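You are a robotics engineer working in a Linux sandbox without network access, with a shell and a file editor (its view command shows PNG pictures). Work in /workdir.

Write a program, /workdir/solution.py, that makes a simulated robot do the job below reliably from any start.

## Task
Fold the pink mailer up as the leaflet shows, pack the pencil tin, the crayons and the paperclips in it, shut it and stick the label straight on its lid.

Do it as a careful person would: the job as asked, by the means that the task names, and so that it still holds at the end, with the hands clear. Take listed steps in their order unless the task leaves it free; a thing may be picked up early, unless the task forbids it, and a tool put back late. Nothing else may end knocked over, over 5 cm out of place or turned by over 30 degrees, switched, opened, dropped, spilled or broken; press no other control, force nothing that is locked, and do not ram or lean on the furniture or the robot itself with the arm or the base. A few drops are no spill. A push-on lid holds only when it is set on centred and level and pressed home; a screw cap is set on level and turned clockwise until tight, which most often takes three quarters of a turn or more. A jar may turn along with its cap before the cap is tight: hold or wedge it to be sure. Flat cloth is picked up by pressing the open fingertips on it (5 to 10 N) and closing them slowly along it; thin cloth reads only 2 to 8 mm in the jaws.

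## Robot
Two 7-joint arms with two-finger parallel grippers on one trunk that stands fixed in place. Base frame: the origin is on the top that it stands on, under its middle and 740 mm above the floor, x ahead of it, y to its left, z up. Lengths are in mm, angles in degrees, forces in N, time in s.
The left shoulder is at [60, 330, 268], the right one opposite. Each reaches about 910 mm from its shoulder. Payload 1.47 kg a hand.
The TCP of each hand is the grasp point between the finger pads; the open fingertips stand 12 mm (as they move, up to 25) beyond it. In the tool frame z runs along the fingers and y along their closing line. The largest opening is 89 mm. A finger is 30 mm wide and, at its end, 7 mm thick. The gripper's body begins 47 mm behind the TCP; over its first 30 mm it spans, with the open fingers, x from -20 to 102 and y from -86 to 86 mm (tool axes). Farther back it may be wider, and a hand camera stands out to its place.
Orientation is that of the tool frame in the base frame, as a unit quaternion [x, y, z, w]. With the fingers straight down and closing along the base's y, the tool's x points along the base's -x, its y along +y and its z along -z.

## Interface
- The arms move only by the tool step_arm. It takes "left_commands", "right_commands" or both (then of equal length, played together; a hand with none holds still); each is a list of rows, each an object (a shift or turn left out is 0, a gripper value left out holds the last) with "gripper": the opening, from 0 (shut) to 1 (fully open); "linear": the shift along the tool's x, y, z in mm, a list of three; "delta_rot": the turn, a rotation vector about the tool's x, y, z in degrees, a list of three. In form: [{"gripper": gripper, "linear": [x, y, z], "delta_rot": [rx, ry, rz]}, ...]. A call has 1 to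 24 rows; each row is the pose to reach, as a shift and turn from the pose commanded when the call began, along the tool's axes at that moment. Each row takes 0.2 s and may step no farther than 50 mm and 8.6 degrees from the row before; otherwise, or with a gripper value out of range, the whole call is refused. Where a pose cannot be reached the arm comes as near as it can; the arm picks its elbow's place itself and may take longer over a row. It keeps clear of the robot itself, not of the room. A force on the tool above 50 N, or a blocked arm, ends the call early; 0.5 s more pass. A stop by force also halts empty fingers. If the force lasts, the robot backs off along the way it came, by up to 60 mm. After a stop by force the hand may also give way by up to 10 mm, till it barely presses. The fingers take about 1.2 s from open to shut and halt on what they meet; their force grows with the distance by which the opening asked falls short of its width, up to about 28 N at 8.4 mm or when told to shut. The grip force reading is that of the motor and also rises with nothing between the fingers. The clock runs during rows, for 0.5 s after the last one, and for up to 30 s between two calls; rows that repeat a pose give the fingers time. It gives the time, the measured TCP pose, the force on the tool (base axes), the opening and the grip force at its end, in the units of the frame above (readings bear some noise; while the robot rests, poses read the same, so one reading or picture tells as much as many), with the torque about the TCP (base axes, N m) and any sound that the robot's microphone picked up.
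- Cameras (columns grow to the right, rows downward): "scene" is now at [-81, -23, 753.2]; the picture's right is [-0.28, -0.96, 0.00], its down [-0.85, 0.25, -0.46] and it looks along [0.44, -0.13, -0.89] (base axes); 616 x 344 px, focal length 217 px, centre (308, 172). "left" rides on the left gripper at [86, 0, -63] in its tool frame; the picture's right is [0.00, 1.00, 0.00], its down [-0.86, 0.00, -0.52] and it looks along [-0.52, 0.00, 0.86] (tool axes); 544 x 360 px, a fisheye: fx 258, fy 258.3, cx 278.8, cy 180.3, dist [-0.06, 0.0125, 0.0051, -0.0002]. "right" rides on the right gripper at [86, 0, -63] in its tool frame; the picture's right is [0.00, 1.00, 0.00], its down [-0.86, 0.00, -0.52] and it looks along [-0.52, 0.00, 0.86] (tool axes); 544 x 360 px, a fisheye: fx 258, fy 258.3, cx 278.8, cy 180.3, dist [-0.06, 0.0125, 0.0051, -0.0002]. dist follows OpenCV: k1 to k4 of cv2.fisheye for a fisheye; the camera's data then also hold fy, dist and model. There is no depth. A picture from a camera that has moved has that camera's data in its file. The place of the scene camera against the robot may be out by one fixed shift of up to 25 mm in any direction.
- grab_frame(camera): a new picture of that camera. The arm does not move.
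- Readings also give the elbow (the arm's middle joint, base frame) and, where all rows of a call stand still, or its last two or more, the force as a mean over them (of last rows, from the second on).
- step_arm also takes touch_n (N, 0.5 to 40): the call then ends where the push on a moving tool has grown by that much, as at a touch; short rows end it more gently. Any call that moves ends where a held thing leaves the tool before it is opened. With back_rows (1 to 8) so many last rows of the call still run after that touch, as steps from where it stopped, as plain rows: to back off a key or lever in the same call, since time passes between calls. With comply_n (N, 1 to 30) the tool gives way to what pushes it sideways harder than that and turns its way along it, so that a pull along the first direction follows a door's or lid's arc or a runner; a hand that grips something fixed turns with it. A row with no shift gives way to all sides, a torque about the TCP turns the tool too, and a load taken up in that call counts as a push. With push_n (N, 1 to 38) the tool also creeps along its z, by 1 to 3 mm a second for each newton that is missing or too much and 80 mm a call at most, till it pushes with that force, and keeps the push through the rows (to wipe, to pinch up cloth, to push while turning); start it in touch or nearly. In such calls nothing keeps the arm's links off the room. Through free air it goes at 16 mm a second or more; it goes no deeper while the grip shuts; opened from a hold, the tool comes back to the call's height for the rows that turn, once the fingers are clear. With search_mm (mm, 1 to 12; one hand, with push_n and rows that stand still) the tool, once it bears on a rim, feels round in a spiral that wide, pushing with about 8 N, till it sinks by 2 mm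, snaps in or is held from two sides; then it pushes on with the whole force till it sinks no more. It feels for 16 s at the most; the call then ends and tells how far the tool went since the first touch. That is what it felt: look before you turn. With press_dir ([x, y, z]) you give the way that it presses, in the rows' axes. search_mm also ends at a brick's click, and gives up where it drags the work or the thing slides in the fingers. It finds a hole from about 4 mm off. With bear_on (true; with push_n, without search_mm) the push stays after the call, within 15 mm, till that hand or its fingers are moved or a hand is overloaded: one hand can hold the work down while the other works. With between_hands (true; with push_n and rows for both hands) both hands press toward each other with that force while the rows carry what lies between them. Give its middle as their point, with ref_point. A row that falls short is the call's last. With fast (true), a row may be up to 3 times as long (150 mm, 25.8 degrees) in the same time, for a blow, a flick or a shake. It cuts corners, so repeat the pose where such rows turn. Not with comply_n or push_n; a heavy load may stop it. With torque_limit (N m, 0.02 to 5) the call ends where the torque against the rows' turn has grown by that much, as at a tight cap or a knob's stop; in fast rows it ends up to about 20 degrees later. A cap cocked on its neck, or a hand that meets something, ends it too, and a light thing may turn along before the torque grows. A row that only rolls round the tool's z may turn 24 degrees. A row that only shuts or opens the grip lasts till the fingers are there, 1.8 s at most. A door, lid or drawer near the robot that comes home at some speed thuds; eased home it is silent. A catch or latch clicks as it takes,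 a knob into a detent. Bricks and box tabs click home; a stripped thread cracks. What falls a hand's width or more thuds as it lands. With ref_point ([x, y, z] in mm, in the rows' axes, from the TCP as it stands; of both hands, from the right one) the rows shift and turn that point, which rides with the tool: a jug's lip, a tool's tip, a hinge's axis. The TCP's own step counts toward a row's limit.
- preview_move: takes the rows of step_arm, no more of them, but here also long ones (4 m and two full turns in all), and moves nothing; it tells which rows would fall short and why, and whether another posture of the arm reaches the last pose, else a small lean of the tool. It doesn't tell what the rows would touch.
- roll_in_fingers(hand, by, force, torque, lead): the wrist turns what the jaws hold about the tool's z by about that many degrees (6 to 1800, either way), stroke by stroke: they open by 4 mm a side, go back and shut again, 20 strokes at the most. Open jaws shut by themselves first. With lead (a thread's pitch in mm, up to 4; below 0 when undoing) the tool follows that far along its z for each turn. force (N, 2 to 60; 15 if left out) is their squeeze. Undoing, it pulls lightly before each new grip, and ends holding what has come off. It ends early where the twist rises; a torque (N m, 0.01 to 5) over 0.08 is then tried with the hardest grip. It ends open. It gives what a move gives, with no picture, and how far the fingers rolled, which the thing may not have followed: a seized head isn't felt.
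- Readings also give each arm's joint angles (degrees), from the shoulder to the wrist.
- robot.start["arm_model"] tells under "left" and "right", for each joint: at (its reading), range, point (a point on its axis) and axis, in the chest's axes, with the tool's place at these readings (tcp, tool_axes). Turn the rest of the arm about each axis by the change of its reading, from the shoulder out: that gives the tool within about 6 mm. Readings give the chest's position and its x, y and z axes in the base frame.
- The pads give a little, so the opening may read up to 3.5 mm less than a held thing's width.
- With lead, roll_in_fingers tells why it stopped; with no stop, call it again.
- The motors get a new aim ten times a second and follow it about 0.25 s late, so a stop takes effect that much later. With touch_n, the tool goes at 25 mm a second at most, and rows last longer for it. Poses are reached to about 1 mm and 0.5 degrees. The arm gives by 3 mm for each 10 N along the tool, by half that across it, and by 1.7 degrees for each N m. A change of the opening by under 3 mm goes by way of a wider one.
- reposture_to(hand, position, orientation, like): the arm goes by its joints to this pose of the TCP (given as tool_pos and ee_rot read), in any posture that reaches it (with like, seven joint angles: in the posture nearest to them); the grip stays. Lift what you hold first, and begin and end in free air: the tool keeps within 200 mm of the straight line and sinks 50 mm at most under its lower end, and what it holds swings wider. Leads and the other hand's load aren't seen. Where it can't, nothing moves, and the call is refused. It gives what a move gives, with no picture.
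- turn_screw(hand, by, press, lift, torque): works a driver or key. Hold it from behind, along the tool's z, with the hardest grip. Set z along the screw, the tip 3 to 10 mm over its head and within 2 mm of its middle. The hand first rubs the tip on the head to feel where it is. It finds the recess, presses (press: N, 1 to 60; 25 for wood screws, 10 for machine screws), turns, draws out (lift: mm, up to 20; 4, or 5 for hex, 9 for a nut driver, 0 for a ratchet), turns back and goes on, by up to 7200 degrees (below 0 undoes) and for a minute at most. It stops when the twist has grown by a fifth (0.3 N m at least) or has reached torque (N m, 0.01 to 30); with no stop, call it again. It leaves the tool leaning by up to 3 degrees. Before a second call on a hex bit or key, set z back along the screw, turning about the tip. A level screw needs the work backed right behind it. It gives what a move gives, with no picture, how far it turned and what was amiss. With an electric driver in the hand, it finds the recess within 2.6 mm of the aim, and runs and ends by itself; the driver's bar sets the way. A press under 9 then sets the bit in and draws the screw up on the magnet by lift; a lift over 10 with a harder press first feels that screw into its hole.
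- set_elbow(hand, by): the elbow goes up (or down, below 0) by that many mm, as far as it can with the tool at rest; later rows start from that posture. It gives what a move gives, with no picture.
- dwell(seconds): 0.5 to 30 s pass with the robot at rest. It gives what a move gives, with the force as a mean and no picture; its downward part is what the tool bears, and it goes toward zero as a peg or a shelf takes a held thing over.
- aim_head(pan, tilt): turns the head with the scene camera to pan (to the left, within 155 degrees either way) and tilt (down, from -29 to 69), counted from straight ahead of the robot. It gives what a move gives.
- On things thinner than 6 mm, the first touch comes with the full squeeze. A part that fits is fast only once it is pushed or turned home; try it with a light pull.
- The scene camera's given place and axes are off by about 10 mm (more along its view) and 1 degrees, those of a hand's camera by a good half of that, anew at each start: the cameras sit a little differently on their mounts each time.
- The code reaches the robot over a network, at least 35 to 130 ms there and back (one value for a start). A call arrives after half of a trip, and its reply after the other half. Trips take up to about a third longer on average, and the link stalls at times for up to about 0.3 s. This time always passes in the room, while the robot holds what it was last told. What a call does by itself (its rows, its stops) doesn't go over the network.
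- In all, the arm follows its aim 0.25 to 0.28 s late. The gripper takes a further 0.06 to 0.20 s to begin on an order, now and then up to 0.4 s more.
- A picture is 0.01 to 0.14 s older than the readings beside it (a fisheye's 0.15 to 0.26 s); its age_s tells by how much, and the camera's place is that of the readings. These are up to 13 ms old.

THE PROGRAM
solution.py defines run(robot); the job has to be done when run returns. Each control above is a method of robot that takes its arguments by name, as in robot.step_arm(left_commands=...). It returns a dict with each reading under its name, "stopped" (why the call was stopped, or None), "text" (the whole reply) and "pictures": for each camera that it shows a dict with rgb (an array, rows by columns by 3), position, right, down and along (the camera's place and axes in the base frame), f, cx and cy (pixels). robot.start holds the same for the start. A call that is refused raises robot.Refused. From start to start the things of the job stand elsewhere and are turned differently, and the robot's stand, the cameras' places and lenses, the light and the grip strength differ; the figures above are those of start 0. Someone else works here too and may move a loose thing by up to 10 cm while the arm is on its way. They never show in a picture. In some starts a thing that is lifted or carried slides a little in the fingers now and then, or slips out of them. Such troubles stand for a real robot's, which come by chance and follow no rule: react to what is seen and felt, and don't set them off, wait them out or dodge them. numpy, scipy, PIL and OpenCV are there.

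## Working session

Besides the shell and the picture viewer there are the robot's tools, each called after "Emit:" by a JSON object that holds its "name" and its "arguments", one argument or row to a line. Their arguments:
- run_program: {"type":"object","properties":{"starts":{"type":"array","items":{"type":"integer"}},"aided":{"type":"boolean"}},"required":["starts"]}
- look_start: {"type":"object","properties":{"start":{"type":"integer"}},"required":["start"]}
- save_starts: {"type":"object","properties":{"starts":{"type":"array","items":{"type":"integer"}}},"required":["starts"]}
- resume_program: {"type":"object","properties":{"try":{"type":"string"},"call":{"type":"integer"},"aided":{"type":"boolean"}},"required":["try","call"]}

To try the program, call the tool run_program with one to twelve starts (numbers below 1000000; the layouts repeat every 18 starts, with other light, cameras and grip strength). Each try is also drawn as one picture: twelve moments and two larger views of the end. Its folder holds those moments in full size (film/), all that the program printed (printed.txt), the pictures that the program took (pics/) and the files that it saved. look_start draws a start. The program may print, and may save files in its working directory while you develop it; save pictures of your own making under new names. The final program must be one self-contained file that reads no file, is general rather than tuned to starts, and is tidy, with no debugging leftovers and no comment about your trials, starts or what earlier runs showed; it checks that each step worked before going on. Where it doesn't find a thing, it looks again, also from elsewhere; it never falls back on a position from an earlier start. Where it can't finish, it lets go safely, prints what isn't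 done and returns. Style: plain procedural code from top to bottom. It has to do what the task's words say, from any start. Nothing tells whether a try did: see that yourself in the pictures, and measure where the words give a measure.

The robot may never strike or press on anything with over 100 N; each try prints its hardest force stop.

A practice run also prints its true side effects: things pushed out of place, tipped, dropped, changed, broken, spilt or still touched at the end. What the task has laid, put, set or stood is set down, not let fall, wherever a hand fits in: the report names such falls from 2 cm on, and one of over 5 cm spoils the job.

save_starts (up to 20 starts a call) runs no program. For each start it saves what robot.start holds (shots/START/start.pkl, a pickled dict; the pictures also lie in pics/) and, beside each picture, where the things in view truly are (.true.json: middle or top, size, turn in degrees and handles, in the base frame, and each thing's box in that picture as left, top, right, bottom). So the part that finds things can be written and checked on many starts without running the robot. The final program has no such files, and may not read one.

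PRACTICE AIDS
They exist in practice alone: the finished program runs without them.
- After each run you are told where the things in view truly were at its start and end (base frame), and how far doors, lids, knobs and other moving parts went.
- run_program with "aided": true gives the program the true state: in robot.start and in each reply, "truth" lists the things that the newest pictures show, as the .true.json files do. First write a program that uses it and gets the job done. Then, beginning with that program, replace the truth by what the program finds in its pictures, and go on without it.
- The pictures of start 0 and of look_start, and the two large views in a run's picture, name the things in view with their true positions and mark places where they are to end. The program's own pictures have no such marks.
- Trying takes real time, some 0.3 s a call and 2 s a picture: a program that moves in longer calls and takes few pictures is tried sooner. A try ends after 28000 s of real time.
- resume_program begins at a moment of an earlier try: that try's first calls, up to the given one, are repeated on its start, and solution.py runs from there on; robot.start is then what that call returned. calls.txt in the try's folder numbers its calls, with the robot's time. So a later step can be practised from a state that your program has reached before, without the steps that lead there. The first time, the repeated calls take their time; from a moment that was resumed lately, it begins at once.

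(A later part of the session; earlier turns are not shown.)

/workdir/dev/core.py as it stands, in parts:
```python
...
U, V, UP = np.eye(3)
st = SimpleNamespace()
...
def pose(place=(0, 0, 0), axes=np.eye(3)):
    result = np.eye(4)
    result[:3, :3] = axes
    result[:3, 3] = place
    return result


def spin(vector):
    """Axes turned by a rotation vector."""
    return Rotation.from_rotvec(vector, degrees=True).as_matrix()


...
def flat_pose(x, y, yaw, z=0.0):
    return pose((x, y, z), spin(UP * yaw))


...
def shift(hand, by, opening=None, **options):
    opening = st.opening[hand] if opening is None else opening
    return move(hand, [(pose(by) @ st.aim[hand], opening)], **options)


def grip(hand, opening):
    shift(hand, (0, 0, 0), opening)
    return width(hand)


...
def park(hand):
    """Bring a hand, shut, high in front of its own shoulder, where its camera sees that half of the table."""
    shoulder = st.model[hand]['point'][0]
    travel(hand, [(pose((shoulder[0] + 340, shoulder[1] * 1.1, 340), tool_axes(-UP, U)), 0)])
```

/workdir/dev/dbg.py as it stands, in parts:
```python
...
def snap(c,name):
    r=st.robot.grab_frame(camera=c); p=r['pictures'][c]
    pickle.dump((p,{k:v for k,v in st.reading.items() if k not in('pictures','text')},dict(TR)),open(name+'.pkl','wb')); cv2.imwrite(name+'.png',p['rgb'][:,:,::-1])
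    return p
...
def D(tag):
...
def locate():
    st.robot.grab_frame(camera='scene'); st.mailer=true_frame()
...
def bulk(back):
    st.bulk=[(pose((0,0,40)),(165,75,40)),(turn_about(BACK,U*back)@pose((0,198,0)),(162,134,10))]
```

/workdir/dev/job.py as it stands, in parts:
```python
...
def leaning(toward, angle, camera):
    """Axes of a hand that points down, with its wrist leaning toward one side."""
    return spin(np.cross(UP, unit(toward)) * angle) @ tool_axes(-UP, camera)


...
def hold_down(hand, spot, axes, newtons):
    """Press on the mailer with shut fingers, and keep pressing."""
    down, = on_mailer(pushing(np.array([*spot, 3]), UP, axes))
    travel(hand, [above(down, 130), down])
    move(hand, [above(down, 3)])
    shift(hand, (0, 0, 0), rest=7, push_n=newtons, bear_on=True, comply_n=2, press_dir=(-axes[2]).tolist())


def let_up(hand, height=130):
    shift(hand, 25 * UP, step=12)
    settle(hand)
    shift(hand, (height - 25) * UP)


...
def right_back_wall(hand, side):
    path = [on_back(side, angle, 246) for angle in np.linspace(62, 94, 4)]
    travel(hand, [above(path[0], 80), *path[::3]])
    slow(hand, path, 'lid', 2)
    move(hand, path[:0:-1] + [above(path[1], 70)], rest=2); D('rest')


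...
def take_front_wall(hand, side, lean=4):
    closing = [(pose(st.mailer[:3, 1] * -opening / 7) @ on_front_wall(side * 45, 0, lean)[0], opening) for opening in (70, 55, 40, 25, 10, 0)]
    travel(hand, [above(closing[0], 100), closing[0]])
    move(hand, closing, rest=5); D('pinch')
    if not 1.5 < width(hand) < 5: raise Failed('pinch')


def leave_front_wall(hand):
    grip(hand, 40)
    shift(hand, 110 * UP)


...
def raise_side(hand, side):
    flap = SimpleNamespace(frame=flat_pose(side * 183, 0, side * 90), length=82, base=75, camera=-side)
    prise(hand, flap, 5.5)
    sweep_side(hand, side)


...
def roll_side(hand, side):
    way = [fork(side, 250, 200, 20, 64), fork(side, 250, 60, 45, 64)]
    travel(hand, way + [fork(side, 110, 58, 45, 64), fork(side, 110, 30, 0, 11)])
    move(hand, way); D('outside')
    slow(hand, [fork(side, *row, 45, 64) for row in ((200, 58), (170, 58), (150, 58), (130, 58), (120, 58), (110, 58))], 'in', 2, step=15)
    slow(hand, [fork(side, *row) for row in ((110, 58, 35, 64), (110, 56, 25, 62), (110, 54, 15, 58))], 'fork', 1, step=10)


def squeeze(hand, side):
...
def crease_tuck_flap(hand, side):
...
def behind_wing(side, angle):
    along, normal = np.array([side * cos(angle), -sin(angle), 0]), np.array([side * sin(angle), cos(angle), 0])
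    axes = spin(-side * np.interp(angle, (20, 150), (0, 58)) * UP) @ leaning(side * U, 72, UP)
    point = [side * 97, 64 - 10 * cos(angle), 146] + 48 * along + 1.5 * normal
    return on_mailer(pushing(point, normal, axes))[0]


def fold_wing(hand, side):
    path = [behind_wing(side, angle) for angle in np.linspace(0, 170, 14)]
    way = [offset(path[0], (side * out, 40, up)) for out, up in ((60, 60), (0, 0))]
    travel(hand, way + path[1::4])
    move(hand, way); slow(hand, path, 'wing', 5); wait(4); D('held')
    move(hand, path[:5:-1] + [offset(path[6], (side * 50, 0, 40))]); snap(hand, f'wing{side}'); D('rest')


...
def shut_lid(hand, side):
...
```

```bash
cd /workdir && sed -i 's/@ leaning(side \* U, 72, UP)/@ leaning(side * U, 72, -side * U)/' dev/job.py && ./b core job dbg x3 && python dev/fake.py 18 2>&1 | cut -c1-170 | tail -40
```

```text
17:02:41
prise left [368. 117. 126.] [ 34. -10.  -0. 147.   5.  41.  29.] margin 45
right_back_wall left [164. -60. 311.] [ 15. -25.  49. 118.  19.  79. 148.] margin 48
take_front_wall right [ 438. -176.  170.] [ 21.  -8.  -0. 137.   5.  51. 108.] margin 60
roll_side left [383.  99. 230.] [ 25. -16.  -0. 136.  24.  59.  13.] margin 59
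roll_side right [ 377. -355.  230.] [-19. -21.   2. 138.  19.  76. -22.] margin 53
take_front_wall right [ 438. -182.  169.] [ 16. -11.  -3. 141.  26.  48.  87.] margin 60
crease_tuck_flap left [303.  37. 315.] [ 30. -41.  -1. 154.  62.  54.  85.] margin 49
fold_wing left [260. 102. 213.] [   4.  -41.   -1.  175.   79.   75. -133.] margin 5
park right [ 400. -363.  340.] [ -5. -27.  -0. 124.  -0.  83.  -5.] margin 60
take_front_wall left [440. -76. 169.] [ 43.  12.   0. 117.  23.  40. 115.] margin 58
fold_wing right [ 253. -355.  213.] [  14.  -27.  -68.  151.   24.   94. -139.] margin 33
park right [ 400. -363.  340.] [ -5. -27.  -0. 124.  -0.  83.  -5.] margin 60
shut_lid left [ 279. -107.  298.] [-10. -34.  73. 120.   3.  54. 152.] margin 22
   z3.2
   z2.0
   z1.2
   z0.8
end 138.60000000000025 real 4 cpu 4
```

```bash
cd /workdir; ls runs | tail -12; ./o +1 18 170 | tail -32
```

```text
030_start0
031_start0
032_start0
033_start0
034_start0
035_start0
037_start18
037_start36
037_start54
038_start18
038_start36
038_start54
#108 230s prise0 d(-0,-2,-0.8) B73~ -fe85 -be89 -t2 -i2 +fe85 +be90 +t1 L[1,1,29]w0 R[-8,-1,0]w89
#109 231s prise2 d(-0,-2,-0.9) B73~ -fe85 -be89 -t10 -i10 +fe85 +be90 +t1 L[1,1,29]w0 R[-10,0,2]w89
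#110 233s prise4 d(-0,-2,-0.9) B73~ -fe85 -be89 -t15 -i20 +fe85 +be90 +t1 L[1,1,29]w0 R[-9,-1,4]w89
#111 234s prise6 d(-0,-2,-0.9) B73~ -fe85 -be89 -t14 -i36 +fe85 +be90 +t1 L[1,1,29]w0 R[-6,-0,4]w89
#113 238s free d(-0,-2,-0.9) B73~ -fe85 -be89 -i16 +fe85 +be90 +t1 L[1,1,29]w0 R[-0,-0,0]w89
#114 239s under d(-0,-2,-0.9) B73~ -fe85 -be89 -i16 +fe85 +be90 +t1 L[2,1,30]w0 R[-0,0,0]w60
#115 240s sweep0 d(-0,-3,-0.9) B73~ -fe85 -be89 -o8 -t9 -i30 +fe85 +be90 +t1 L[2,1,29]w0 R[-1,0,0]w60
#116 242s sweep3 d(-0,-3,-0.9) B73~ -fe85 -be89 -o25 -t15 -i48 +fe85 +be90 +t1 L[2,1,29]w0 R[-1,-0,1]w60
#117 244s sweep6 d(-0,-3,-0.9) B72~ -fe85 -be89 -t15 -i58 +fe85 +be90 +t1 L[1,1,29]w0 R[-1,-0,1]w60
#118 245s sweep9 d(-0,-3,-0.9) B72~ -be89 -o80 -t14 -i59 +fe85 +be90 +t1 L[1,1,29]w0 R[-0,-0,1]w60
#121 251s left d(-0,-3,-0.9) B72~ -be89 -t4 -i32 +fe85 +be90 +t1 +w1 L[1,0,30]w0 R[0,0,-0]w60
#128 262s floor d(-0,-2,-0.8) F79 B72 -fe85 -be89 -o41 -t4 -i32 +fe85 +be90 +w1 L[-0,-0,-0]w0 R[-0,5,26]w0
#133 269s bite 3.2 d(-0,-3,-0.8) F79 B72 -fe85 -be89 -o41 -t4 +be90 L[0,-0,0]w89 R[-0,5,26]w0
#134 271s bite 6.8 d(-0,-3,-0.8) F79 B72 -fe85 -be89 -o41 -t4 +be90 L[-0,-0,0]w89 R[-0,4,26]w0
#135 272s bite 11.2 d(-0,-3,-0.8) F79 B72 -fe85 -be89 -o41 -t4 +be90 L[-0,0,0]w89 R[-0,5,26]w0
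#136 274s bite 15.4 d(-0,-3,-0.8) F79 B72 -fe85 -be89 -o41 -t4 +be90 L[0,-0,-0]w89 R[-0,5,26]w0
#137 276s bite 19.4 d(-0,-3,-0.8) F79 B72 -fe85 -be89 -o41 +fe85 +be90 L[0,-0,0]w89 R[-0,5,25]w0
Traceback (most recent call last):
  File "solution.py", line 635, in run
    try: main()
         ~~~~^^
  File "solution.py", line 706, in main
    raise_side(far,-s); st.bulk.append((pose((-s*150,0,70)),(40,66,70)))
    ~~~~~~~~~~^^^^^^^^
  File "solution.py", line 571, in raise_side
    pick_up_flap(hand, flap, 5)
    ~~~~~~~~~~~~^^^^^^^^^^^^^^^
  File "solution.py", line 551, in pick_up_flap
    raise Failed('no edge')
<run_path>.Failed: no edge

end 276.1 real 435 cpu 3
```

Emit:
{"name": "resume_program", "arguments": {
  "try": "038_start18",
  "call": 128,
  "aided": true
}}

```text
start 18: the program ran to its end; ended at 314 s after 31 calls; force stops 1, the hardest at 50 N; side effects: order box front is still touched; picture: runs/039_start18/film.png
truly, at the start (base frame, mm): pink mailer middle [274.0, -97.0, 2.0], turned 91.0 degrees; pencil tin middle [30.0, -553.0, 8.0], turned -59.0 degrees; pink mailer inside top [270.0, -97.0, 3.0], turned 91.0 degrees; crayons middle [338.0, -481.0, 9.0], turned -88.0 degrees; paperclips middle [188.0, -430.0, 8.0], turned 61.0 degrees; label middle [266.0, 286.0, 75.0], turned 62.0 degrees; pink mailer front wall middle [376.0, -94.0, 2.0], turned to 0.0 degrees (shut 90.0, open 0.0); pink mailer right front ear middle [371.0, 39.0, 2.0], turned to -0.0 degrees (shut 90.0, open 0.0); pink mailer left front ear middle [378.0, -228.0, 2.0], turned to -0.0 degrees (shut 90.0, open 0.0); pink mailer right outer wall middle [271.0, 49.0, 2.0], turned to -0.0 degrees (shut 90.0, open 0.0); pink mailer right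 wall top middle [270.0, 90.0, 2.0], turned to 0.0 degrees (shut 90.0, open 0.0); pink mailer left outer wall middle [278.0, -243.0, 2.0], turned to -0.0 degrees (shut 90.0, open 0.0); pink mailer right inner wall middle [269.0, 130.0, 2.0], turned to 0.0 degrees (shut 90.0, open 0.0); pink mailer left wall top middle [279.0, -284.0, 2.0], turned to 0.0 degrees (shut 90.0, open 0.0); pink mailer back wall middle [173.0, -100.0, 2.0], turned to -0.0 degrees (shut 90.0, open 0.0); pink mailer right back ear middle [171.0, 34.0, 2.0], turned to 0.0 degrees (shut 90.0, open 0.0)
truly, at the end (base frame, mm): pink mailer middle [376.0, -148.0, 12.0], turned 72.0 degrees; pencil tin middle [30.0, -553.0, 8.0], turned -59.0 degrees; pink mailer inside top [373.0, -147.0, 14.0], turned 72.0 degrees; crayons middle [338.0, -481.0, 9.0], turned -88.0 degrees; paperclips middle [188.0, -430.0, 8.0], turned 61.0 degrees; label middle [266.0, 286.0, 75.0], turned 62.0 degrees; pink mailer tuck flap middle [307.0, -108.0, 258.0], turned to -0.1 degrees (shut 90.0, open 0.0); pink mailer front wall middle [442.0, -168.0, 35.0], turned to 92.1 degrees (shut 90.0, open 0.0); pink mailer left front ear middle [382.0, -265.0, 46.0], turned to 77.3 degrees (shut 90.0, open 0.0); pink mailer lid middle [312.0, -117.0, 162.0], turned to -1.0 degrees (shut 90.0, open 0.0); pink mailer right front ear middle [448.0, -59.0, 32.0], turned to 88.2 degrees (shut 90.0, open 0.0); pink mailer back wall middle [316.0, -125.0, 63.0], turned to 74.7 degrees (shut 90.0, open 0.0); pink mailer right lid wing middle [351.0, 2.0, 154.0], turned to 1.0 degrees (shut 90.0, open 0.0); pink mailer left back ear middle [311.0, -234.0, 70.0], turned to 88.6 degrees (shut 90.0, open 0.0); pink mailer right back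 ear middle [376.0, -34.0, 56.0], turned to 89.2 degrees (shut 90.0, open 0.0); pink mailer right outer wall middle [424.0, -17.0, 25.0], turned to 37.6 degrees (shut 90.0, open 0.0)
truly, parts that move: pink mailer front wall turns from 90 (shut) to 0 (open) degrees: 0 at the start, 0 to 139 on the way, 92.1 at the end; pink mailer right front ear turns from 90 (shut) to 0 (open) degrees: -0 at the start, -6.4 to 148.7 on the way, 88.2 at the end; pink mailer left front ear turns from 90 (shut) to 0 (open) degrees: -0 at the start, -6.4 to 148.2 on the way, 77.3 at the end; pink mailer right outer wall turns from 90 (shut) to 0 (open) degrees: -0 at the start, -0.1 to 37.6 on the way, 37.6 at the end; pink mailer right wall top turns from 90 (shut) to 0 (open) degrees: 0 at the start, 0 to 38.4 on the way, 19.2 at the end; pink mailer left outer wall turns from 90 (shut) to 0 (open) degrees: -0 at the start, -0.1 to 3.6 on the way, 0.1 at the end; pink mailer right inner wall turns from 90 (shut) to 0 (open) degrees: 0 at the start, 0 to 36.7 on the way, 17.3 at the end; pink mailer left wall top turns from 90 (shut) to 0 (open) degrees: 0 at the start, 0 to 1.7 on the way, 0.7 at the end
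```

```bash
cd /workdir && ./o +1 18 200
```

```text
17:11
runs/039_start18
   z3.1
   z1.8
   z0.8
   z1.1
#8 272s bite 3.2 z0.0 d(-0,-0,0.1) F74 B73 -fe77 -be89 +fe85 +be90 L[2,0,0]w89 R[0,2,23]w0
#9 273s bite 5.6 z0.0 d(-0,-0,0.1) F74 B73 -fe77 -be89 +fe85 +be90 L[5,-0,1]w89 R[0,2,24]w0
#10 277s prised d(-0,-0,0.1) F74 B73 -fe77 -be89 +fe85 +be90 +t20 +i30 L[4,0,2]w89 R[0,1,24]w0
#12 280s under d(-0,-0,0.1) F74 B73 -fe77 -be89 +fe85 +t7 +i12 L[0,0,-0]w60 R[0,1,22]w0
#13 282s sweep0 d(-0,-0,0.1) F74 B73 -fe77 -be89 +fe85 +be90 +o8 +t15 +i23 L[1,-0,0]w60 R[-0,1,23]w0
#14 283s sweep3 d(-0,-0,0.1) F74 B73 -fe77 -be89 +fe85 +be90 +o22 +t32 +i36 L[1,0,0]w60 R[-0,2,24]w0
#15 285s sweep6 d(-0,-0,0.2) F74 B73 -fe77 -be89 +fe85 +be90 +t38 +i37 +w1 L[1,-1,1]w60 R[-0,1,23]w0
#16 287s sweep9 d(-0,-0,0.2) F74 B73 -fe77 -be89 +fe85 +be90 +t38 +i35 L[-0,-0,1]w60 R[-0,1,24]w0
#19 292s left d(-0,-0,0.2) F74 B73 -fe77 -be89 +t19 +i17 +w1 L[0,-0,0]w60 R[-0,1,24]w0
#23 300s lid0 d(-0,-0,0.2) F74 B73 -fe77 -be89 +w1 L[0,-0,0]w0 R[-0,1,23]w0
  #24 EXTRA {'the right wrist leant on something, up to 20 N': ''}
#24 302s lid2 d(-14,-28,-16.2) z6 tilt2 F74 B80 L2 -fe77 -be89 -o4 +w1 L[5,16,4]w0 R[-12,-0,22]w0
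  #25 EXTRA {'the right wrist leant on something, up to 20 N': ''}
  #25 STOP stopped in row 3 (right hand): the force on the tool passed its limit at 50 N (the readings are from after the stop); the commande
#25 303s rest d(-16,-28,-19.4) F74 B81 -fe77 -be89 L[-1,2,1]w0 R[-0,0,-0]w0
#31 314s pinch d(-20,-11,-17.7) z12 tilt13 F92 B75 -fe77 -be89 +fe88 +be89 +o38 L[0,-0,-0]w0 R[2,-9,33]w5
Traceback (most recent call last):
  File "solution.py", line 714, in run
    try: main()
         ~~~~^^
  File "solution.py", line 759, in main
    let_up(near,150); take_front_wall(near,s)
                      ~~~~~~~~~~~~~~~^^^^^^^^
  File "solution.py", line 521, in take_front_wall
    if not 1.5 < width(hand) < 5: raise Failed('pinch')
                                  ^^^^^^^^^^^^^^^^^^^^^
<run_path>.Failed: pinch

end 314.5 real 59 cpu 1
```

View /workdir/runs/039_start18/film.png

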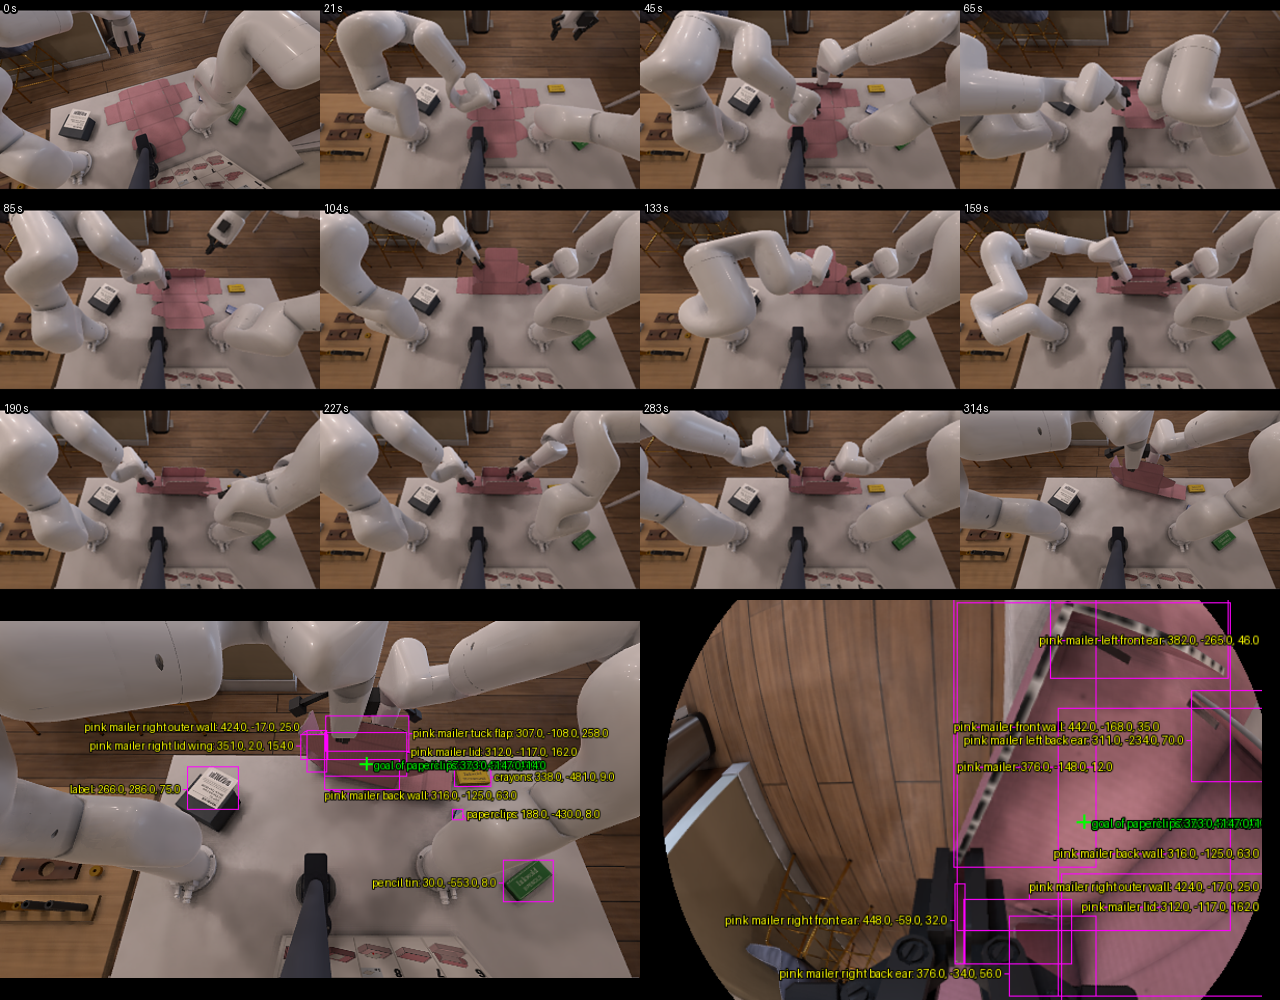

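```bash
cd /workdir
cat > dev/x3.py <<'E'
def main():
    st.mailer=flat_pose(365,-128,89.2); s=-1; near,far='right','left'; bulk(75); st.opening['right']=0
    raise_side(far,-s); st.bulk.append((pose((-s*150,0,70)),(40,66,70)))
    let_up(near,150); park(near)
    hold_down(far,(-s*55,-2),spin(U*5)@leaning(-s*U,10,-V),25); D('floor')
    raise_side(near,s); st.bulk.append((pose((s*150,0,70)),(40,66,70)))
    let_up(far,150); park(far); locate()
    take_front_wall(near,s)
    right_back_wall(far,-s)
    roll_side(far,-s)
    squeeze(far,-s)
    leave_front_wall(near)
    roll_side(near,s); squeeze(near,s); bulk(90)
    grip(near,30); shift(near,110*UP); snap(near,'end'); D('end')
    take_front_wall(near,s,20)
    grip(far,30); shift(far,110*UP); snap(far,'end2'); D('end')
    crease_tuck_flap(far,-s); fold_wing(far,-s)
    leave_front_wall(near); park(near); take_front_wall(far,-s,20)
    fold_wing(near,s); park(near); leave_front_wall(far)
    shut_lid(far,-s)
E
./b core job dbg x3 && python dev/fake.py 18 2>&1 | cut -c1-170 | grep -v '^   z' | tail -22
```

```text
17:13:38
prise left [368. 117. 126.] [ 34. -10.  -0. 147.   5.  41.  29.] margin 45
park right [ 400. -363.  340.] [ -5. -27.  -0. 124.  -0.  83.  -5.] margin 60
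hold_down left [370. -69. 159.] [ 47.   8.   1. 120.  14.  48.  39.] margin 60
prise right [ 362. -373.  126.] [-11. -23.   1. 158.   6.  46. -14.] margin 31
park left [400. 363. 340.] [ -5. -27.  -0. 124.  -0.  83.  -5.] margin 60
take_front_wall right [ 438. -176.  170.] [ 21.  -8.  -0. 137.   5.  51. 108.] margin 60
right_back_wall left [164. -60. 311.] [ 15. -25.  49. 118.  19.  79. 148.] margin 48
roll_side left [383.  99. 230.] [ 25. -16.  -0. 136.  24.  59.  13.] margin 59
roll_side right [ 377. -355.  230.] [-19. -21.   2. 138.  19.  76. -22.] margin 53
take_front_wall right [ 438. -182.  169.] [ 16. -11.  -3. 141.  26.  48.  87.] margin 60
crease_tuck_flap left [303.  37. 315.] [ 30. -41.  -1. 154.  62.  54.  85.] margin 49
fold_wing left [260. 102. 213.] [   4.  -41.   -1.  175.   79.   75. -133.] margin 5
park right [ 400. -363.  340.] [ -5. -27.  -0. 124.  -0.  83.  -5.] margin 60
take_front_wall left [440. -76. 169.] [ 43.  12.   0. 117.  23.  40. 115.] margin 58
fold_wing right [ 253. -355.  213.] [  14.  -27.  -68.  151.   24.   94. -139.] margin 33
park right [ 400. -363.  340.] [ -5. -27.  -0. 124.  -0.  83.  -5.] margin 60
shut_lid left [ 279. -107.  298.] [-10. -34.  73. 120.   3.  54. 152.] margin 22
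end 168.59999999999923 real 5 cpu 6
```

Emit:
{"name": "resume_program", "arguments": {
  "try": "038_start18",
  "call": 128,
  "aided": true
}}

```text
start 18: the program ran to its end; ended at 576 s after 180 calls; force stops 0; side effects: none; picture: runs/040_start18/film.png
truly, at the start (base frame, mm): pink mailer middle [274.0, -97.0, 2.0], turned 91.0 degrees; pencil tin middle [30.0, -553.0, 8.0], turned -59.0 degrees; pink mailer inside top [270.0, -97.0, 3.0], turned 91.0 degrees; crayons middle [338.0, -481.0, 9.0], turned -88.0 degrees; paperclips middle [188.0, -430.0, 8.0], turned 61.0 degrees; label middle [266.0, 286.0, 75.0], turned 62.0 degrees; pink mailer front wall middle [376.0, -94.0, 2.0], turned to 0.0 degrees (shut 90.0, open 0.0); pink mailer right front ear middle [371.0, 39.0, 2.0], turned to -0.0 degrees (shut 90.0, open 0.0); pink mailer left front ear middle [378.0, -228.0, 2.0], turned to -0.0 degrees (shut 90.0, open 0.0); pink mailer right outer wall middle [271.0, 49.0, 2.0], turned to -0.0 degrees (shut 90.0, open 0.0); pink mailer right wall top middle [270.0, 90.0, 2.0], turned to 0.0 degrees (shut 90.0, open 0.0); pink mailer left outer wall middle [278.0, -243.0, 2.0], turned to -0.0 degrees (shut 90.0, open 0.0); pink mailer right inner wall middle [269.0, 130.0, 2.0], turned to 0.0 degrees (shut 90.0, open 0.0); pink mailer left wall top middle [279.0, -284.0, 2.0], turned to 0.0 degrees (shut 90.0, open 0.0); pink mailer back wall middle [173.0, -100.0, 2.0], turned to -0.0 degrees (shut 90.0, open 0.0); pink mailer right back ear middle [171.0, 34.0, 2.0], turned to 0.0 degrees (shut 90.0, open 0.0)
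truly, at the end (base frame, mm): pink mailer middle [371.0, -127.0, 2.0], turned 88.0 degrees; pencil tin middle [30.0, -553.0, 8.0], turned -59.0 degrees; pink mailer inside top [367.0, -127.0, 3.0], turned 88.0 degrees; crayons middle [338.0, -481.0, 9.0], turned -88.0 degrees; paperclips middle [188.0, -430.0, 8.0], turned 61.0 degrees; label middle [266.0, 286.0, 75.0], turned 62.0 degrees; pink mailer tuck flap middle [286.0, -124.0, 211.0], turned to 76.3 degrees (shut 90.0, open 0.0); pink mailer lid middle [272.0, -123.0, 134.0], turned to 0.9 degrees (shut 90.0, open 0.0); pink mailer right inner wall middle [376.0, -3.0, 80.0], turned to 71.9 degrees (shut 90.0, open 0.0); pink mailer front wall middle [444.0, -131.0, 38.0], turned to 75.7 degrees (shut 90.0, open 0.0); pink mailer right lid wing middle [300.0, -13.0, 141.0], turned to 58.5 degrees (shut 90.0, open 0.0); pink mailer right front ear middle [421.0, -22.0, 44.0], turned to 85.2 degrees (shut 90.0, open 0.0); pink mailer left inner wall middle [366.0, -253.0, 83.0], turned to 73.8 degrees (shut 90.0, open 0.0); pink mailer right back ear middle [330.0, -20.0, 44.0], turned to 88.4 degrees (shut 90.0, open 0.0); pink mailer right wall top middle [378.0, 30.0, 62.0], turned to 34.4 degrees (shut 90.0, open 0.0); pink mailer back wall middle [297.0, -124.0, 38.0], turned to 74.6 degrees (shut 90.0, open 0.0)
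truly, parts that move: pink mailer front wall turns from 90 (shut) to 0 (open) degrees: 0 at the start, 0 to 92.1 on the way, 75.7 at the end; pink mailer right front ear turns from 90 (shut) to 0 (open) degrees: -0 at the start, -0 to 90.1 on the way, 85.2 at the end; pink mailer left front ear turns from 90 (shut) to 0 (open) degrees: -0 at the start, -0 to 90.1 on the way, 84.9 at the end; pink mailer right outer wall turns from 90 (shut) to 0 (open) degrees: -0 at the start, -0 to 90.4 on the way, 49.4 at the end; pink mailer right wall top turns from 90 (shut) to 0 (open) degrees: 0 at the start, 0 to 60.7 on the way, 34.4 at the end; pink mailer left outer wall turns from 90 (shut) to 0 (open) degrees: -0 at the start, -0 to 90.4 on the way, 49.9 at the end; pink mailer right inner wall turns from 90 (shut) to 0 (open) degrees: 0 at the start, 0 to 127.4 on the way, 71.9 at the end; pink mailer left wall top turns from 90 (shut) to 0 (open) degrees: 0 at the start, 0 to 57.7 on the way, 27.3 at the end
```

```bash
cd /workdir && ./o +1 18 200 | grep -v '^   z'
```

```text
17:21
runs/040_start18
#8 272s bite 3.2 z-0.1 d(-0,-0,0.1) F74 B73 -fe77 -be89 +fe85 +be90 L[2,0,0]w89 R[0,1,24]w0
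#9 273s bite 5.9 z0.0 d(-0,-0,0.1) F74 B73 -fe77 -be89 +fe85 +be90 L[5,-0,1]w89 R[-0,2,24]w0
#10 277s prised d(-0,-0,0.1) F74 B73 -fe77 -be89 +fe85 +be90 +t18 +i32 L[3,0,1]w89 R[-0,1,23]w0
#12 280s under d(-0,-0,0.1) F74 B73 -fe77 -be89 +fe85 +t6 +i13 L[-0,-0,0]w60 R[-0,2,24]w0
#13 282s sweep0 d(-0,-0,0.1) F74 B73 -fe77 -be89 +fe85 +be90 +o8 +t14 +i25 L[1,0,0]w60 R[0,1,23]w0
#14 283s sweep3 d(-0,-0,0.1) F74 B73 -fe77 -be89 +fe85 +be90 +o22 +t26 +i44 L[1,0,0]w60 R[-0,1,24]w0
#15 285s sweep6 d(-0,-0,0.2) F74 B73 -fe77 -be89 +fe85 +be90 +t27 +i49 +w1 L[0,-1,1]w60 R[-0,1,24]w0
#16 286s sweep9 d(-0,-0,0.2) F74 B73 -fe77 -be89 +fe85 +be90 +t26 +i49 L[0,0,1]w60 R[-0,1,23]w0
#19 292s left d(-0,-0,0.1) F74 B73 -fe77 -be89 +t12 +i25 +w1 L[0,-0,0]w60 R[-2,3,28]w0
#27 304s floor d(0,-8,-2.0) F84 B74 -be89 +fe87 +be90 +o39 +t12 +i25 +w1 L[3,0,19]w0 R[0,-0,-0]w0
#35 315s bite 3.2 z-0.2 d(0,-9,-1.9) F85 B74 -fe77 +fe88 +be91 +o39 +t12 L[2,1,24]w0 R[-4,0,2]w89
#36 316s bite 5.1 z-0.1 d(0,-9,-2.1) F85 B74 -fe77 +fe88 +be91 +o39 +t12 L[2,1,24]w0 R[-7,-0,1]w89
#37 320s prised d(0,-9,-2.1) F85 B74 -fe77 -be89 -t16 -i37 +fe88 +be91 +o39 L[3,1,24]w0 R[-4,-1,2]w89
#39 323s under d(0,-9,-2.1) F85 B74 -t3 -i16 +fe88 +be91 +o39 +t12 +i25 L[4,1,24]w0 R[0,-1,0]w60
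#40 326s sweep0 d(0,-9,-2.1) F85 B73 -fe77 -o9 -t10 -i28 +fe87 +be91 +o39 +t12 L[3,1,24]w0 R[-0,0,0]w60
#41 327s sweep3 d(0,-9,-2.1) F85 B73 -fe77 -be89 -t18 -i48 +fe87 +be91 +o39 L[3,1,24]w0 R[-1,-0,0]w60
#42 329s sweep6 d(0,-9,-2.1) F85 B73 -be89 -t17 -i52 +fe87 +be91 +o39 +t12 L[3,1,24]w0 R[-1,-0,1]w60
#43 330s sweep9 d(0,-9,-2.1) F85 B73 -be89 -t17 -i55 +fe87 +be91 +o39 +t12 L[2,1,24]w0 R[0,-0,1]w60
#46 336s left d(-0,-9,-2.2) F85 B73 -t6 -i29 +fe87 +be91 +o39 +t12 +i25 L[2,0,25]w0 R[0,-0,0]w60
#55 351s pinch d(-0,-1,-0.1) F90 B73 -fe86 -be89 -o40 -t6 -i29 +fe86 +be89 L[0,-0,0]w0 R[-0,0,0]w3
#58 358s lid0 d(-0,-1,-0.1) F90 B73 -fe86 -be89 -o40 -t6 -i29 +w1 L[-0,-0,0]w0 R[-0,-0,0]w3
#59 360s lid2 d(-0,-1,-0.1) F90 B92 L2 -fe86 -be89 -o40 -t6 -i29 +w1 L[-0,-0,0]w0 R[0,-0,0]w3
#60 363s rest d(-0,-1,-0.1) F90 B87 L1 -fe86 -be89 -o40 -t6 -i29 +fe86 L[-0,0,0]w0 R[-0,-0,0]w3
#64 371s outside d(-0,-1,-0.2) F90 B84 -fe86 -be89 -o40 -t6 +fe86 +o38 +t12 +i25 L[-0,0,1]w64 R[0,0,0]w3
#65 374s in0 d(-0,-1,-0.2) F90 B84~ -fe86 -be89 -o40 +fe88 +be89 +o70 +t16 +i32 +w1 L[0,0,0]w64 R[-0,-0,0]w3
#66 376s in2 d(-0,-1,-0.2) F90 B84~ -fe86 -be89 -o40 +fe90 +be90 +o90 +t16 +i32 +w1 L[0,0,0]w64 R[-0,0,0]w3
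#67 378s in4 d(-0,-1,-0.0) F90 B84~ -fe86 -be89 -o40 +fe90 +be90 +o90 +t22 +i42 +w1 L[1,0,0]w64 R[-1,-0,0]w3
#68 379s fork0 d(-0,-1,-0.0) F90 B84~ -fe86 -be89 -o40 +fe90 +be90 +o90 +t28 +i50 +w1 L[1,0,1]w64 R[-1,-0,0]w3
#69 381s fork1 d(-0,-1,-0.0) F90 B84~ -fe86 -be89 -o40 +fe90 +be90 +o89 +t31 +i64 +w1 L[-0,-0,1]w62 R[-0,0,0]w3
#70 383s fork2 d(-0,-1,-0.2) F90 B84~ -fe86 -be89 -o40 +fe90 +be90 +o90 +t32 +i75 +w1 L[0,0,1]w58 R[0,-0,0]w3
#71 384s fold0.0 d(-0,-1,-0.2) F90 B82~ -fe86 -be89 -o40 +fe90 +be90 +o90 +t32 +i75 +w1 L[-0,0,1]w58 R[0,-0,0]w3
#72 386s fold1.0 d(-0,-1,-0.2) F90 B82~ -fe86 -be89 -o40 +fe90 +be90 +o90 +t32 +i90 +w1 L[-0,-0,1]w52 R[-0,-0,0]w3
#73 387s fold2.0 d(-0,-1,-0.0) F90 B82~ -fe86 -be89 -o40 +fe90 +be90 +o88 +t31 +i106 +w1 L[0,-0,0]w44 R[0,0,0]w3
#74 389s fold3.0 d(-0,-1,-0.1) F90 B82~ -fe86 -be89 -o40 +fe90 +be89 +o89 +t30 +i119 +w1 L[-0,-0,1]w36 R[0,0,0]w3
#75 390s fold4.0 d(-0,-0,0.2) F90 B82~ -fe86 -be89 -o40 +fe90 +be90 +o90 +t31 +i127 +w1 L[-2,-0,0]w27 R[2,1,0]w3
#76 391s fold5.0 d(0,-1,-0.0) F90 B82~ -fe86 -be89 -o40 +fe90 +be90 +o90 +t41 +i125 +w1 L[-3,-0,1]w20 R[3,0,0]w3
  #77 STOP stopped in row 3 (left hand): the held thing left the tool; the commanded pose is now the measured one
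#78 394s fold6.0 d(1,-1,-0.3) z3 tilt0 F90 B82~ -fe86 -be89 -o40 +fe90 +be90 +o90 +t54 +i122 +w1 L[-2,-0,0]w12 R[2,0,0]w3
#79 396s squeezed d(0,-1,-0.1) z3 tilt1 F90 B82~ -fe86 -be89 -o40 +fe90 +be90 +o90 +t58 +i121 +w1 L[-1,-0,-0]w9 R[1,0,1]w3
#80 396s seen d(0,-1,-0.1) z3 tilt1 F90 B82~ -fe86 -be89 -o40 +fe90 +be90 +o90 +t58 +i121 +w1 L[-1,-0,-0]w9 R[1,0,1]w3
#86 406s outside d(0,-1,-0.2) z5 tilt0 F90 B82~ -o40 -t6 -i29 +fe90 +be90 +o90 +t60 +i120 L[-0,0,-0]w9 R[0,-0,-0]w64
#87 408s in0 d(0,-1,-0.1) z3 tilt1 B82~ -fe88 -be89 -o73 -t9 -i36 +fe90 +be90 +o90 +t59 +i120 L[0,0,0]w9 R[-0,-0,1]w64
#88 410s in2 d(1,-1,-0.1) z4 tilt1 B83~ -fe90 -be90 -o90 -t12 -i42 +fe90 +be90 +o90 +t60 +i120 L[1,0,-0]w9 R[-1,-0,0]w64
#89 412s in4 d(1,-1,-0.1) z3 tilt1 B82~ -fe90 -be90 -o90 -t16 -i53 +fe90 +be90 +o90 +t60 +i120 L[1,0,-0]w9 R[-1,-0,1]w64
#90 413s fork0 d(1,-1,-0.1) z3 tilt1 B82~ -fe90 -be90 -o90 -t18 -i61 +fe90 +be90 +o90 +t60 +i120 L[1,0,0]w9 R[-1,-0,1]w64
#91 414s fork1 d(0,-0,-0.2) z3 tilt1 B82~ -fe90 -be90 -o90 -t18 -i75 +fe90 +be90 +o90 +t60 +i120 L[-0,0,-0]w9 R[-0,-0,1]w63
#92 416s fork2 d(0,-0,-0.2) z3 tilt1 B82~ -fe90 -be90 -o90 -t17 -i90 +fe90 +be90 +o90 +t60 +i120 L[0,0,0]w9 R[-0,-0,1]w58
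#93 418s fold0.0 d(0,-1,-0.2) z3 tilt1 B82~ -fe90 -be90 -o90 -t16 -i91 +fe90 +be90 +o90 +t60 +i120 L[-0,0,0]w9 R[0,-0,1]w58
#94 419s fold1.0 d(0,-1,-0.1) z3 tilt1 B82~ -fe90 -be90 -o90 -t16 -i106 +fe90 +be90 +o90 +t60 +i120 L[-0,0,-0]w9 R[0,-0,1]w52
#95 420s fold2.0 d(0,-2,-0.1) z3 tilt1 B82~ -fe90 -be89 -o89 -t16 -i121 +fe90 +be90 +o90 +t60 +i120 L[0,0,-0]w9 R[-0,0,1]w44
#96 422s fold3.0 d(0,-1,-0.1) z4 tilt1 B83~ -fe90 -be90 -o90 -t16 -i133 +fe90 +be90 +o90 +t60 +i120 L[-2,0,-0]w9 R[2,-0,0]w35
#97 423s fold4.0 d(-0,-0,-0.6) z3 tilt1 B84~ -fe90 -be90 -o90 -t27 -i130 +fe90 +be90 +o90 +t60 +i120 L[-3,1,-0]w9 R[4,-0,1]w28
  #98 STOP stopped in row 3 (right hand): the held thing left the tool; the commanded pose is now the measured one
#99 427s fold5.0 d(0,-2,-0.1) z4 tilt0 B83~ -fe90 -be90 -o90 -t44 -i123 +fe90 +be90 +o90 +t60 +i119 L[-1,-0,-0]w9 R[1,0,-0]w20
#100 428s fold6.0 d(-0,-1,-0.1) z4 tilt0 B84~ -fe90 -be90 -o90 -t52 -i124 +fe90 +be90 +o90 +t60 +i119 L[-1,-0,0]w9 R[1,0,-0]w12
#101 430s squeezed d(0,-1,-0.1) z4 tilt0 B83~ -fe90 -be90 -o90 -t58 -i122 +fe90 +be90 +o90 +t61 +i119 L[-0,-0,0]w9 R[0,0,-0]w9
#102 430s seen d(0,-1,-0.0) z4 tilt0 F90 B83~ -fe90 -be90 -o90 -t58 -i122 +fe90 +be90 +o90 +t61 +i119 L[-0,-0,0]w9 R[0,0,-0]w9
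#105 432s end d(0,-1,-0.0) z4 tilt0 F90 B83~ -fe87 -t27 -i74 +fe90 +be90 +o90 +t60 +i120 L[-0,-0,-1]w9 R[0,-0,0]w30
#108 440s pinch d(-0,-0,-0.3) z3 tilt1 F90 B82~ -fe87 -be88 -o51 -i74 +fe90 +be90 +o90 +t60 +i120 L[-0,0,0]w9 R[0,-0,0]w3
#111 443s end d(-0,-0,-0.0) z3 tilt1 F89 B82~ -fe86 -be88 -o51 -t27 -i74 +fe86 +t34 +i72 L[0,0,1]w30 R[-0,0,0]w3
#116 452s tuck pinched d(-1,-0,-0.0) z3 tilt1 F89 B91 -fe86 -be88 -o50 -t27 -i74 L[0,0,0]w3 R[-0,-0,0]w3
#117 455s tuck0 d(-1,0,0.4) z4 tilt1 F89 B87 L5 T35 -fe86 -be88 -o50 -t27 -i74 L[0,-1,-0]w3 R[-0,1,0]w4
#118 458s tuck5 d(-2,0,0.2) z3 tilt1 F89 B85~ L5 T84 -fe86 -be88 -o50 -t27 -i74 +i72 L[3,-0,2]w3 R[-2,1,-0]w3
#119 460s tuck10 d(-2,0,0.4) z3 tilt1 F89 B82~ L5 T123 -fe86 -be88 -o50 -t27 -i74 +i72 L[4,-0,5]w3 R[-2,1,-0]w3
#123 469s tuck left d(-1,-0,-0.0) z3 tilt1 F89 B90 L2 -fe86 -be88 -o50 -t27 -i74 +i72 L[-1,0,0]w24 R[-0,-0,0]w3
#128 480s wing0 d(-0,-0,-0.2) z7 tilt2 F92 B94~ -fe88 -be88 -o50 -i75 +be88 +o51 +t37 +i81 +w42 L[1,0,0]w0 R[-1,-0,-0]w3
#129 482s wing5 d(-1,0,0.2) z3 tilt1 F89 B89~ -fe86 -be88 -o50 -i74 +be88 +t37 +i80 +w115 L[1,0,0]w0 R[-1,-0,0]w3
#130 484s wing10 d(-1,0,0.1) z3 tilt1 F89 B71~ T71 -fe86 -o50 -t27 -i74 +be88 +i72 +w62 L[0,-0,-0]w0 R[-0,-0,0]w3
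#131 489s held d(-1,-0,-0.1) z3 tilt1 F89 B71~ T71 -fe86 -o50 -t27 -i74 +be88 +i72 +w62 L[0,-0,-0]w0 R[-0,-0,0]w3
#133 491s rest d(-1,-0,-0.0) z3 tilt1 F89 B72 -fe86 -be88 -o50 -t27 -i74 +t35 +i72 +w62 L[-0,-0,0]w0 R[-1,0,-0]w3
#142 513s pinch d(-2,0,0.2) F90 B73 -fe87 +fe87 +be88 +o50 +t34 +i72 +w62 L[0,0,0]w3 R[-0,0,-0]w0
#145 521s wing0 d(-1,0,-0.1) F90 B68~ -be88 -o50 -t27 -i74 -w-2 +fe87 +o50 +t34 +i72 L[0,-0,-0]w3 R[0,-0,0]w0
#146 523s wing5 d(-1,1,-0.1) F90 B67~ -fe87 -be88 -t27 -i74 -w-2 +fe87 +o50 +t34 +i72 L[0,0,0]w3 R[0,0,0]w0
#147 525s wing10 d(-1,1,-0.1) F90 B67~ T71 -be88 -i74 -w-2 +fe87 +o50 +t34 +i72 L[-0,0,-0]w3 R[-0,0,-0]w0
#148 529s held d(-1,1,-0.1) F90 B67~ T71 -be88 -i74 -w-2 +fe87 +o50 +t34 +i72 L[-0,-0,0]w3 R[0,-0,-0]w0
#150 532s rest d(-1,1,-0.1) F90 B68 -t27 -i74 -w-2 +fe87 +be88 +o50 +t34 +i72 L[-0,0,0]w3 R[-0,-0,-0]w0
#157 545s astride d(-1,-0,0.0) B74 L3 T120 -be88 -i74 -w-2 +be88 +t34 +i72 +w62 L[0,0,3]w60 R[0,-0,-0]w0
#158 546s shut0 d(-1,-0,0.0) B76 L3 T122 -i74 -w-2 +fe85 +be88 +t34 +i72 +w62 L[1,0,3]w53 R[-0,-0,0]w0
#159 548s shut1 d(-1,-0,-0.1) F80 B76 L3 T128 -i74 -w-2 +be88 +t34 +i72 +w62 L[0,0,4]w50 R[0,0,0]w0
#160 549s shut2 d(-1,-0,-0.1) F80 B77 L3 T130 -i74 -w-2 +fe85 +be88 +i72 +w62 L[-0,0,2]w47 R[0,0,-0]w0
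#161 551s shut3 d(-1,-0,-0.1) F80 B78 L3 T130 -i74 -w-2 +fe85 +be88 +i72 +w61 L[-0,-0,1]w47 R[-0,0,-0]w0
#162 552s shut4 d(-1,-0,-0.1) F80 B75 T90 -i74 +fe85 +be88 +t34 +i72 +w58 L[-0,0,0]w48 R[-0,0,0]w0
#163 553s shut5 d(-1,-0,-0.1) F80 B75 T76 -i74 +fe85 +be88 +t34 +i72 +w58 L[0,0,-0]w50 R[0,-0,0]w0
#164 555s shut6 d(-1,-0,-0.1) F80 B75 T76 +fe85 +be88 +o49 +t34 +i72 +w58 L[-0,0,-0]w53 R[0,-0,-0]w0
#165 557s shut7 d(-1,-0,-0.1) F80 B75 T76 +fe85 +be88 +o49 +t34 +i72 +w58 L[-0,-0,0]w55 R[0,-0,0]w0
#166 558s shut8 d(-1,-0,-0.1) F80 B75 T76 -fe85 +fe85 +be88 +o49 +i72 +w58 L[0,0,-0]w58 R[-0,0,0]w0
#167 559s shut9 d(-1,-0,-0.1) F80 B75 -fe85 +fe85 +be88 +o49 +t34 +i72 +w58 L[-0,-0,-0]w65 R[-0,-0,0]w0
#169 561s home0 d(-1,-0,-0.3) F76 B75 -fe85 +fe85 +be88 +o49 +t34 +i72 +w58 L[-0,0,-0]w80 R[-0,0,0]w0
#170 562s home1 d(-1,-0,-0.3) F76 B75 -fe85 -i74 +fe85 +be88 +o49 +t34 +i72 L[0,-0,-0]w84 R[0,-0,-0]w0
#171 563s home2 d(-1,-0,-0.3) F76 B75 -fe85 -i74 +fe85 +be88 +o49 +t34 +i72 L[0,0,0]w84 R[0,-0,0]w0
#172 565s home3 d(-1,-0,-0.3) F76 B75 -fe85 -i74 +fe85 +be88 +o49 +t34 +i72 L[0,-0,-0]w80 R[0,-0,0]w0
#173 566s home4 d(-1,-0,-0.3) F76 B75 -fe85 +fe85 +be88 +o49 +t34 +i72 +w58 L[-0,-0,-0]w40 R[-0,-0,0]w0
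#174 567s home5 d(-1,-0,-0.3) F76 B75 -fe85 +fe85 +be88 +o49 +t34 +i72 +w58 L[-0,-0,-0]w0 R[0,-0,-0]w0
#175 570s pressed d(-1,-0,-0.3) F76 B75 -fe85 -be88 -i74 +fe85 +be88 +o49 +t34 +i72 L[-0,-0,0]w0 R[0,0,-0]w0
#180 576s shut d(-1,-0,-0.1) F76 B75 T76 -i74 +fe85 +be88 +t34 +i72 +w58 L[0,0,0]w0 R[0,-0,0]w0
end 575.9 real 401 cpu 4
```

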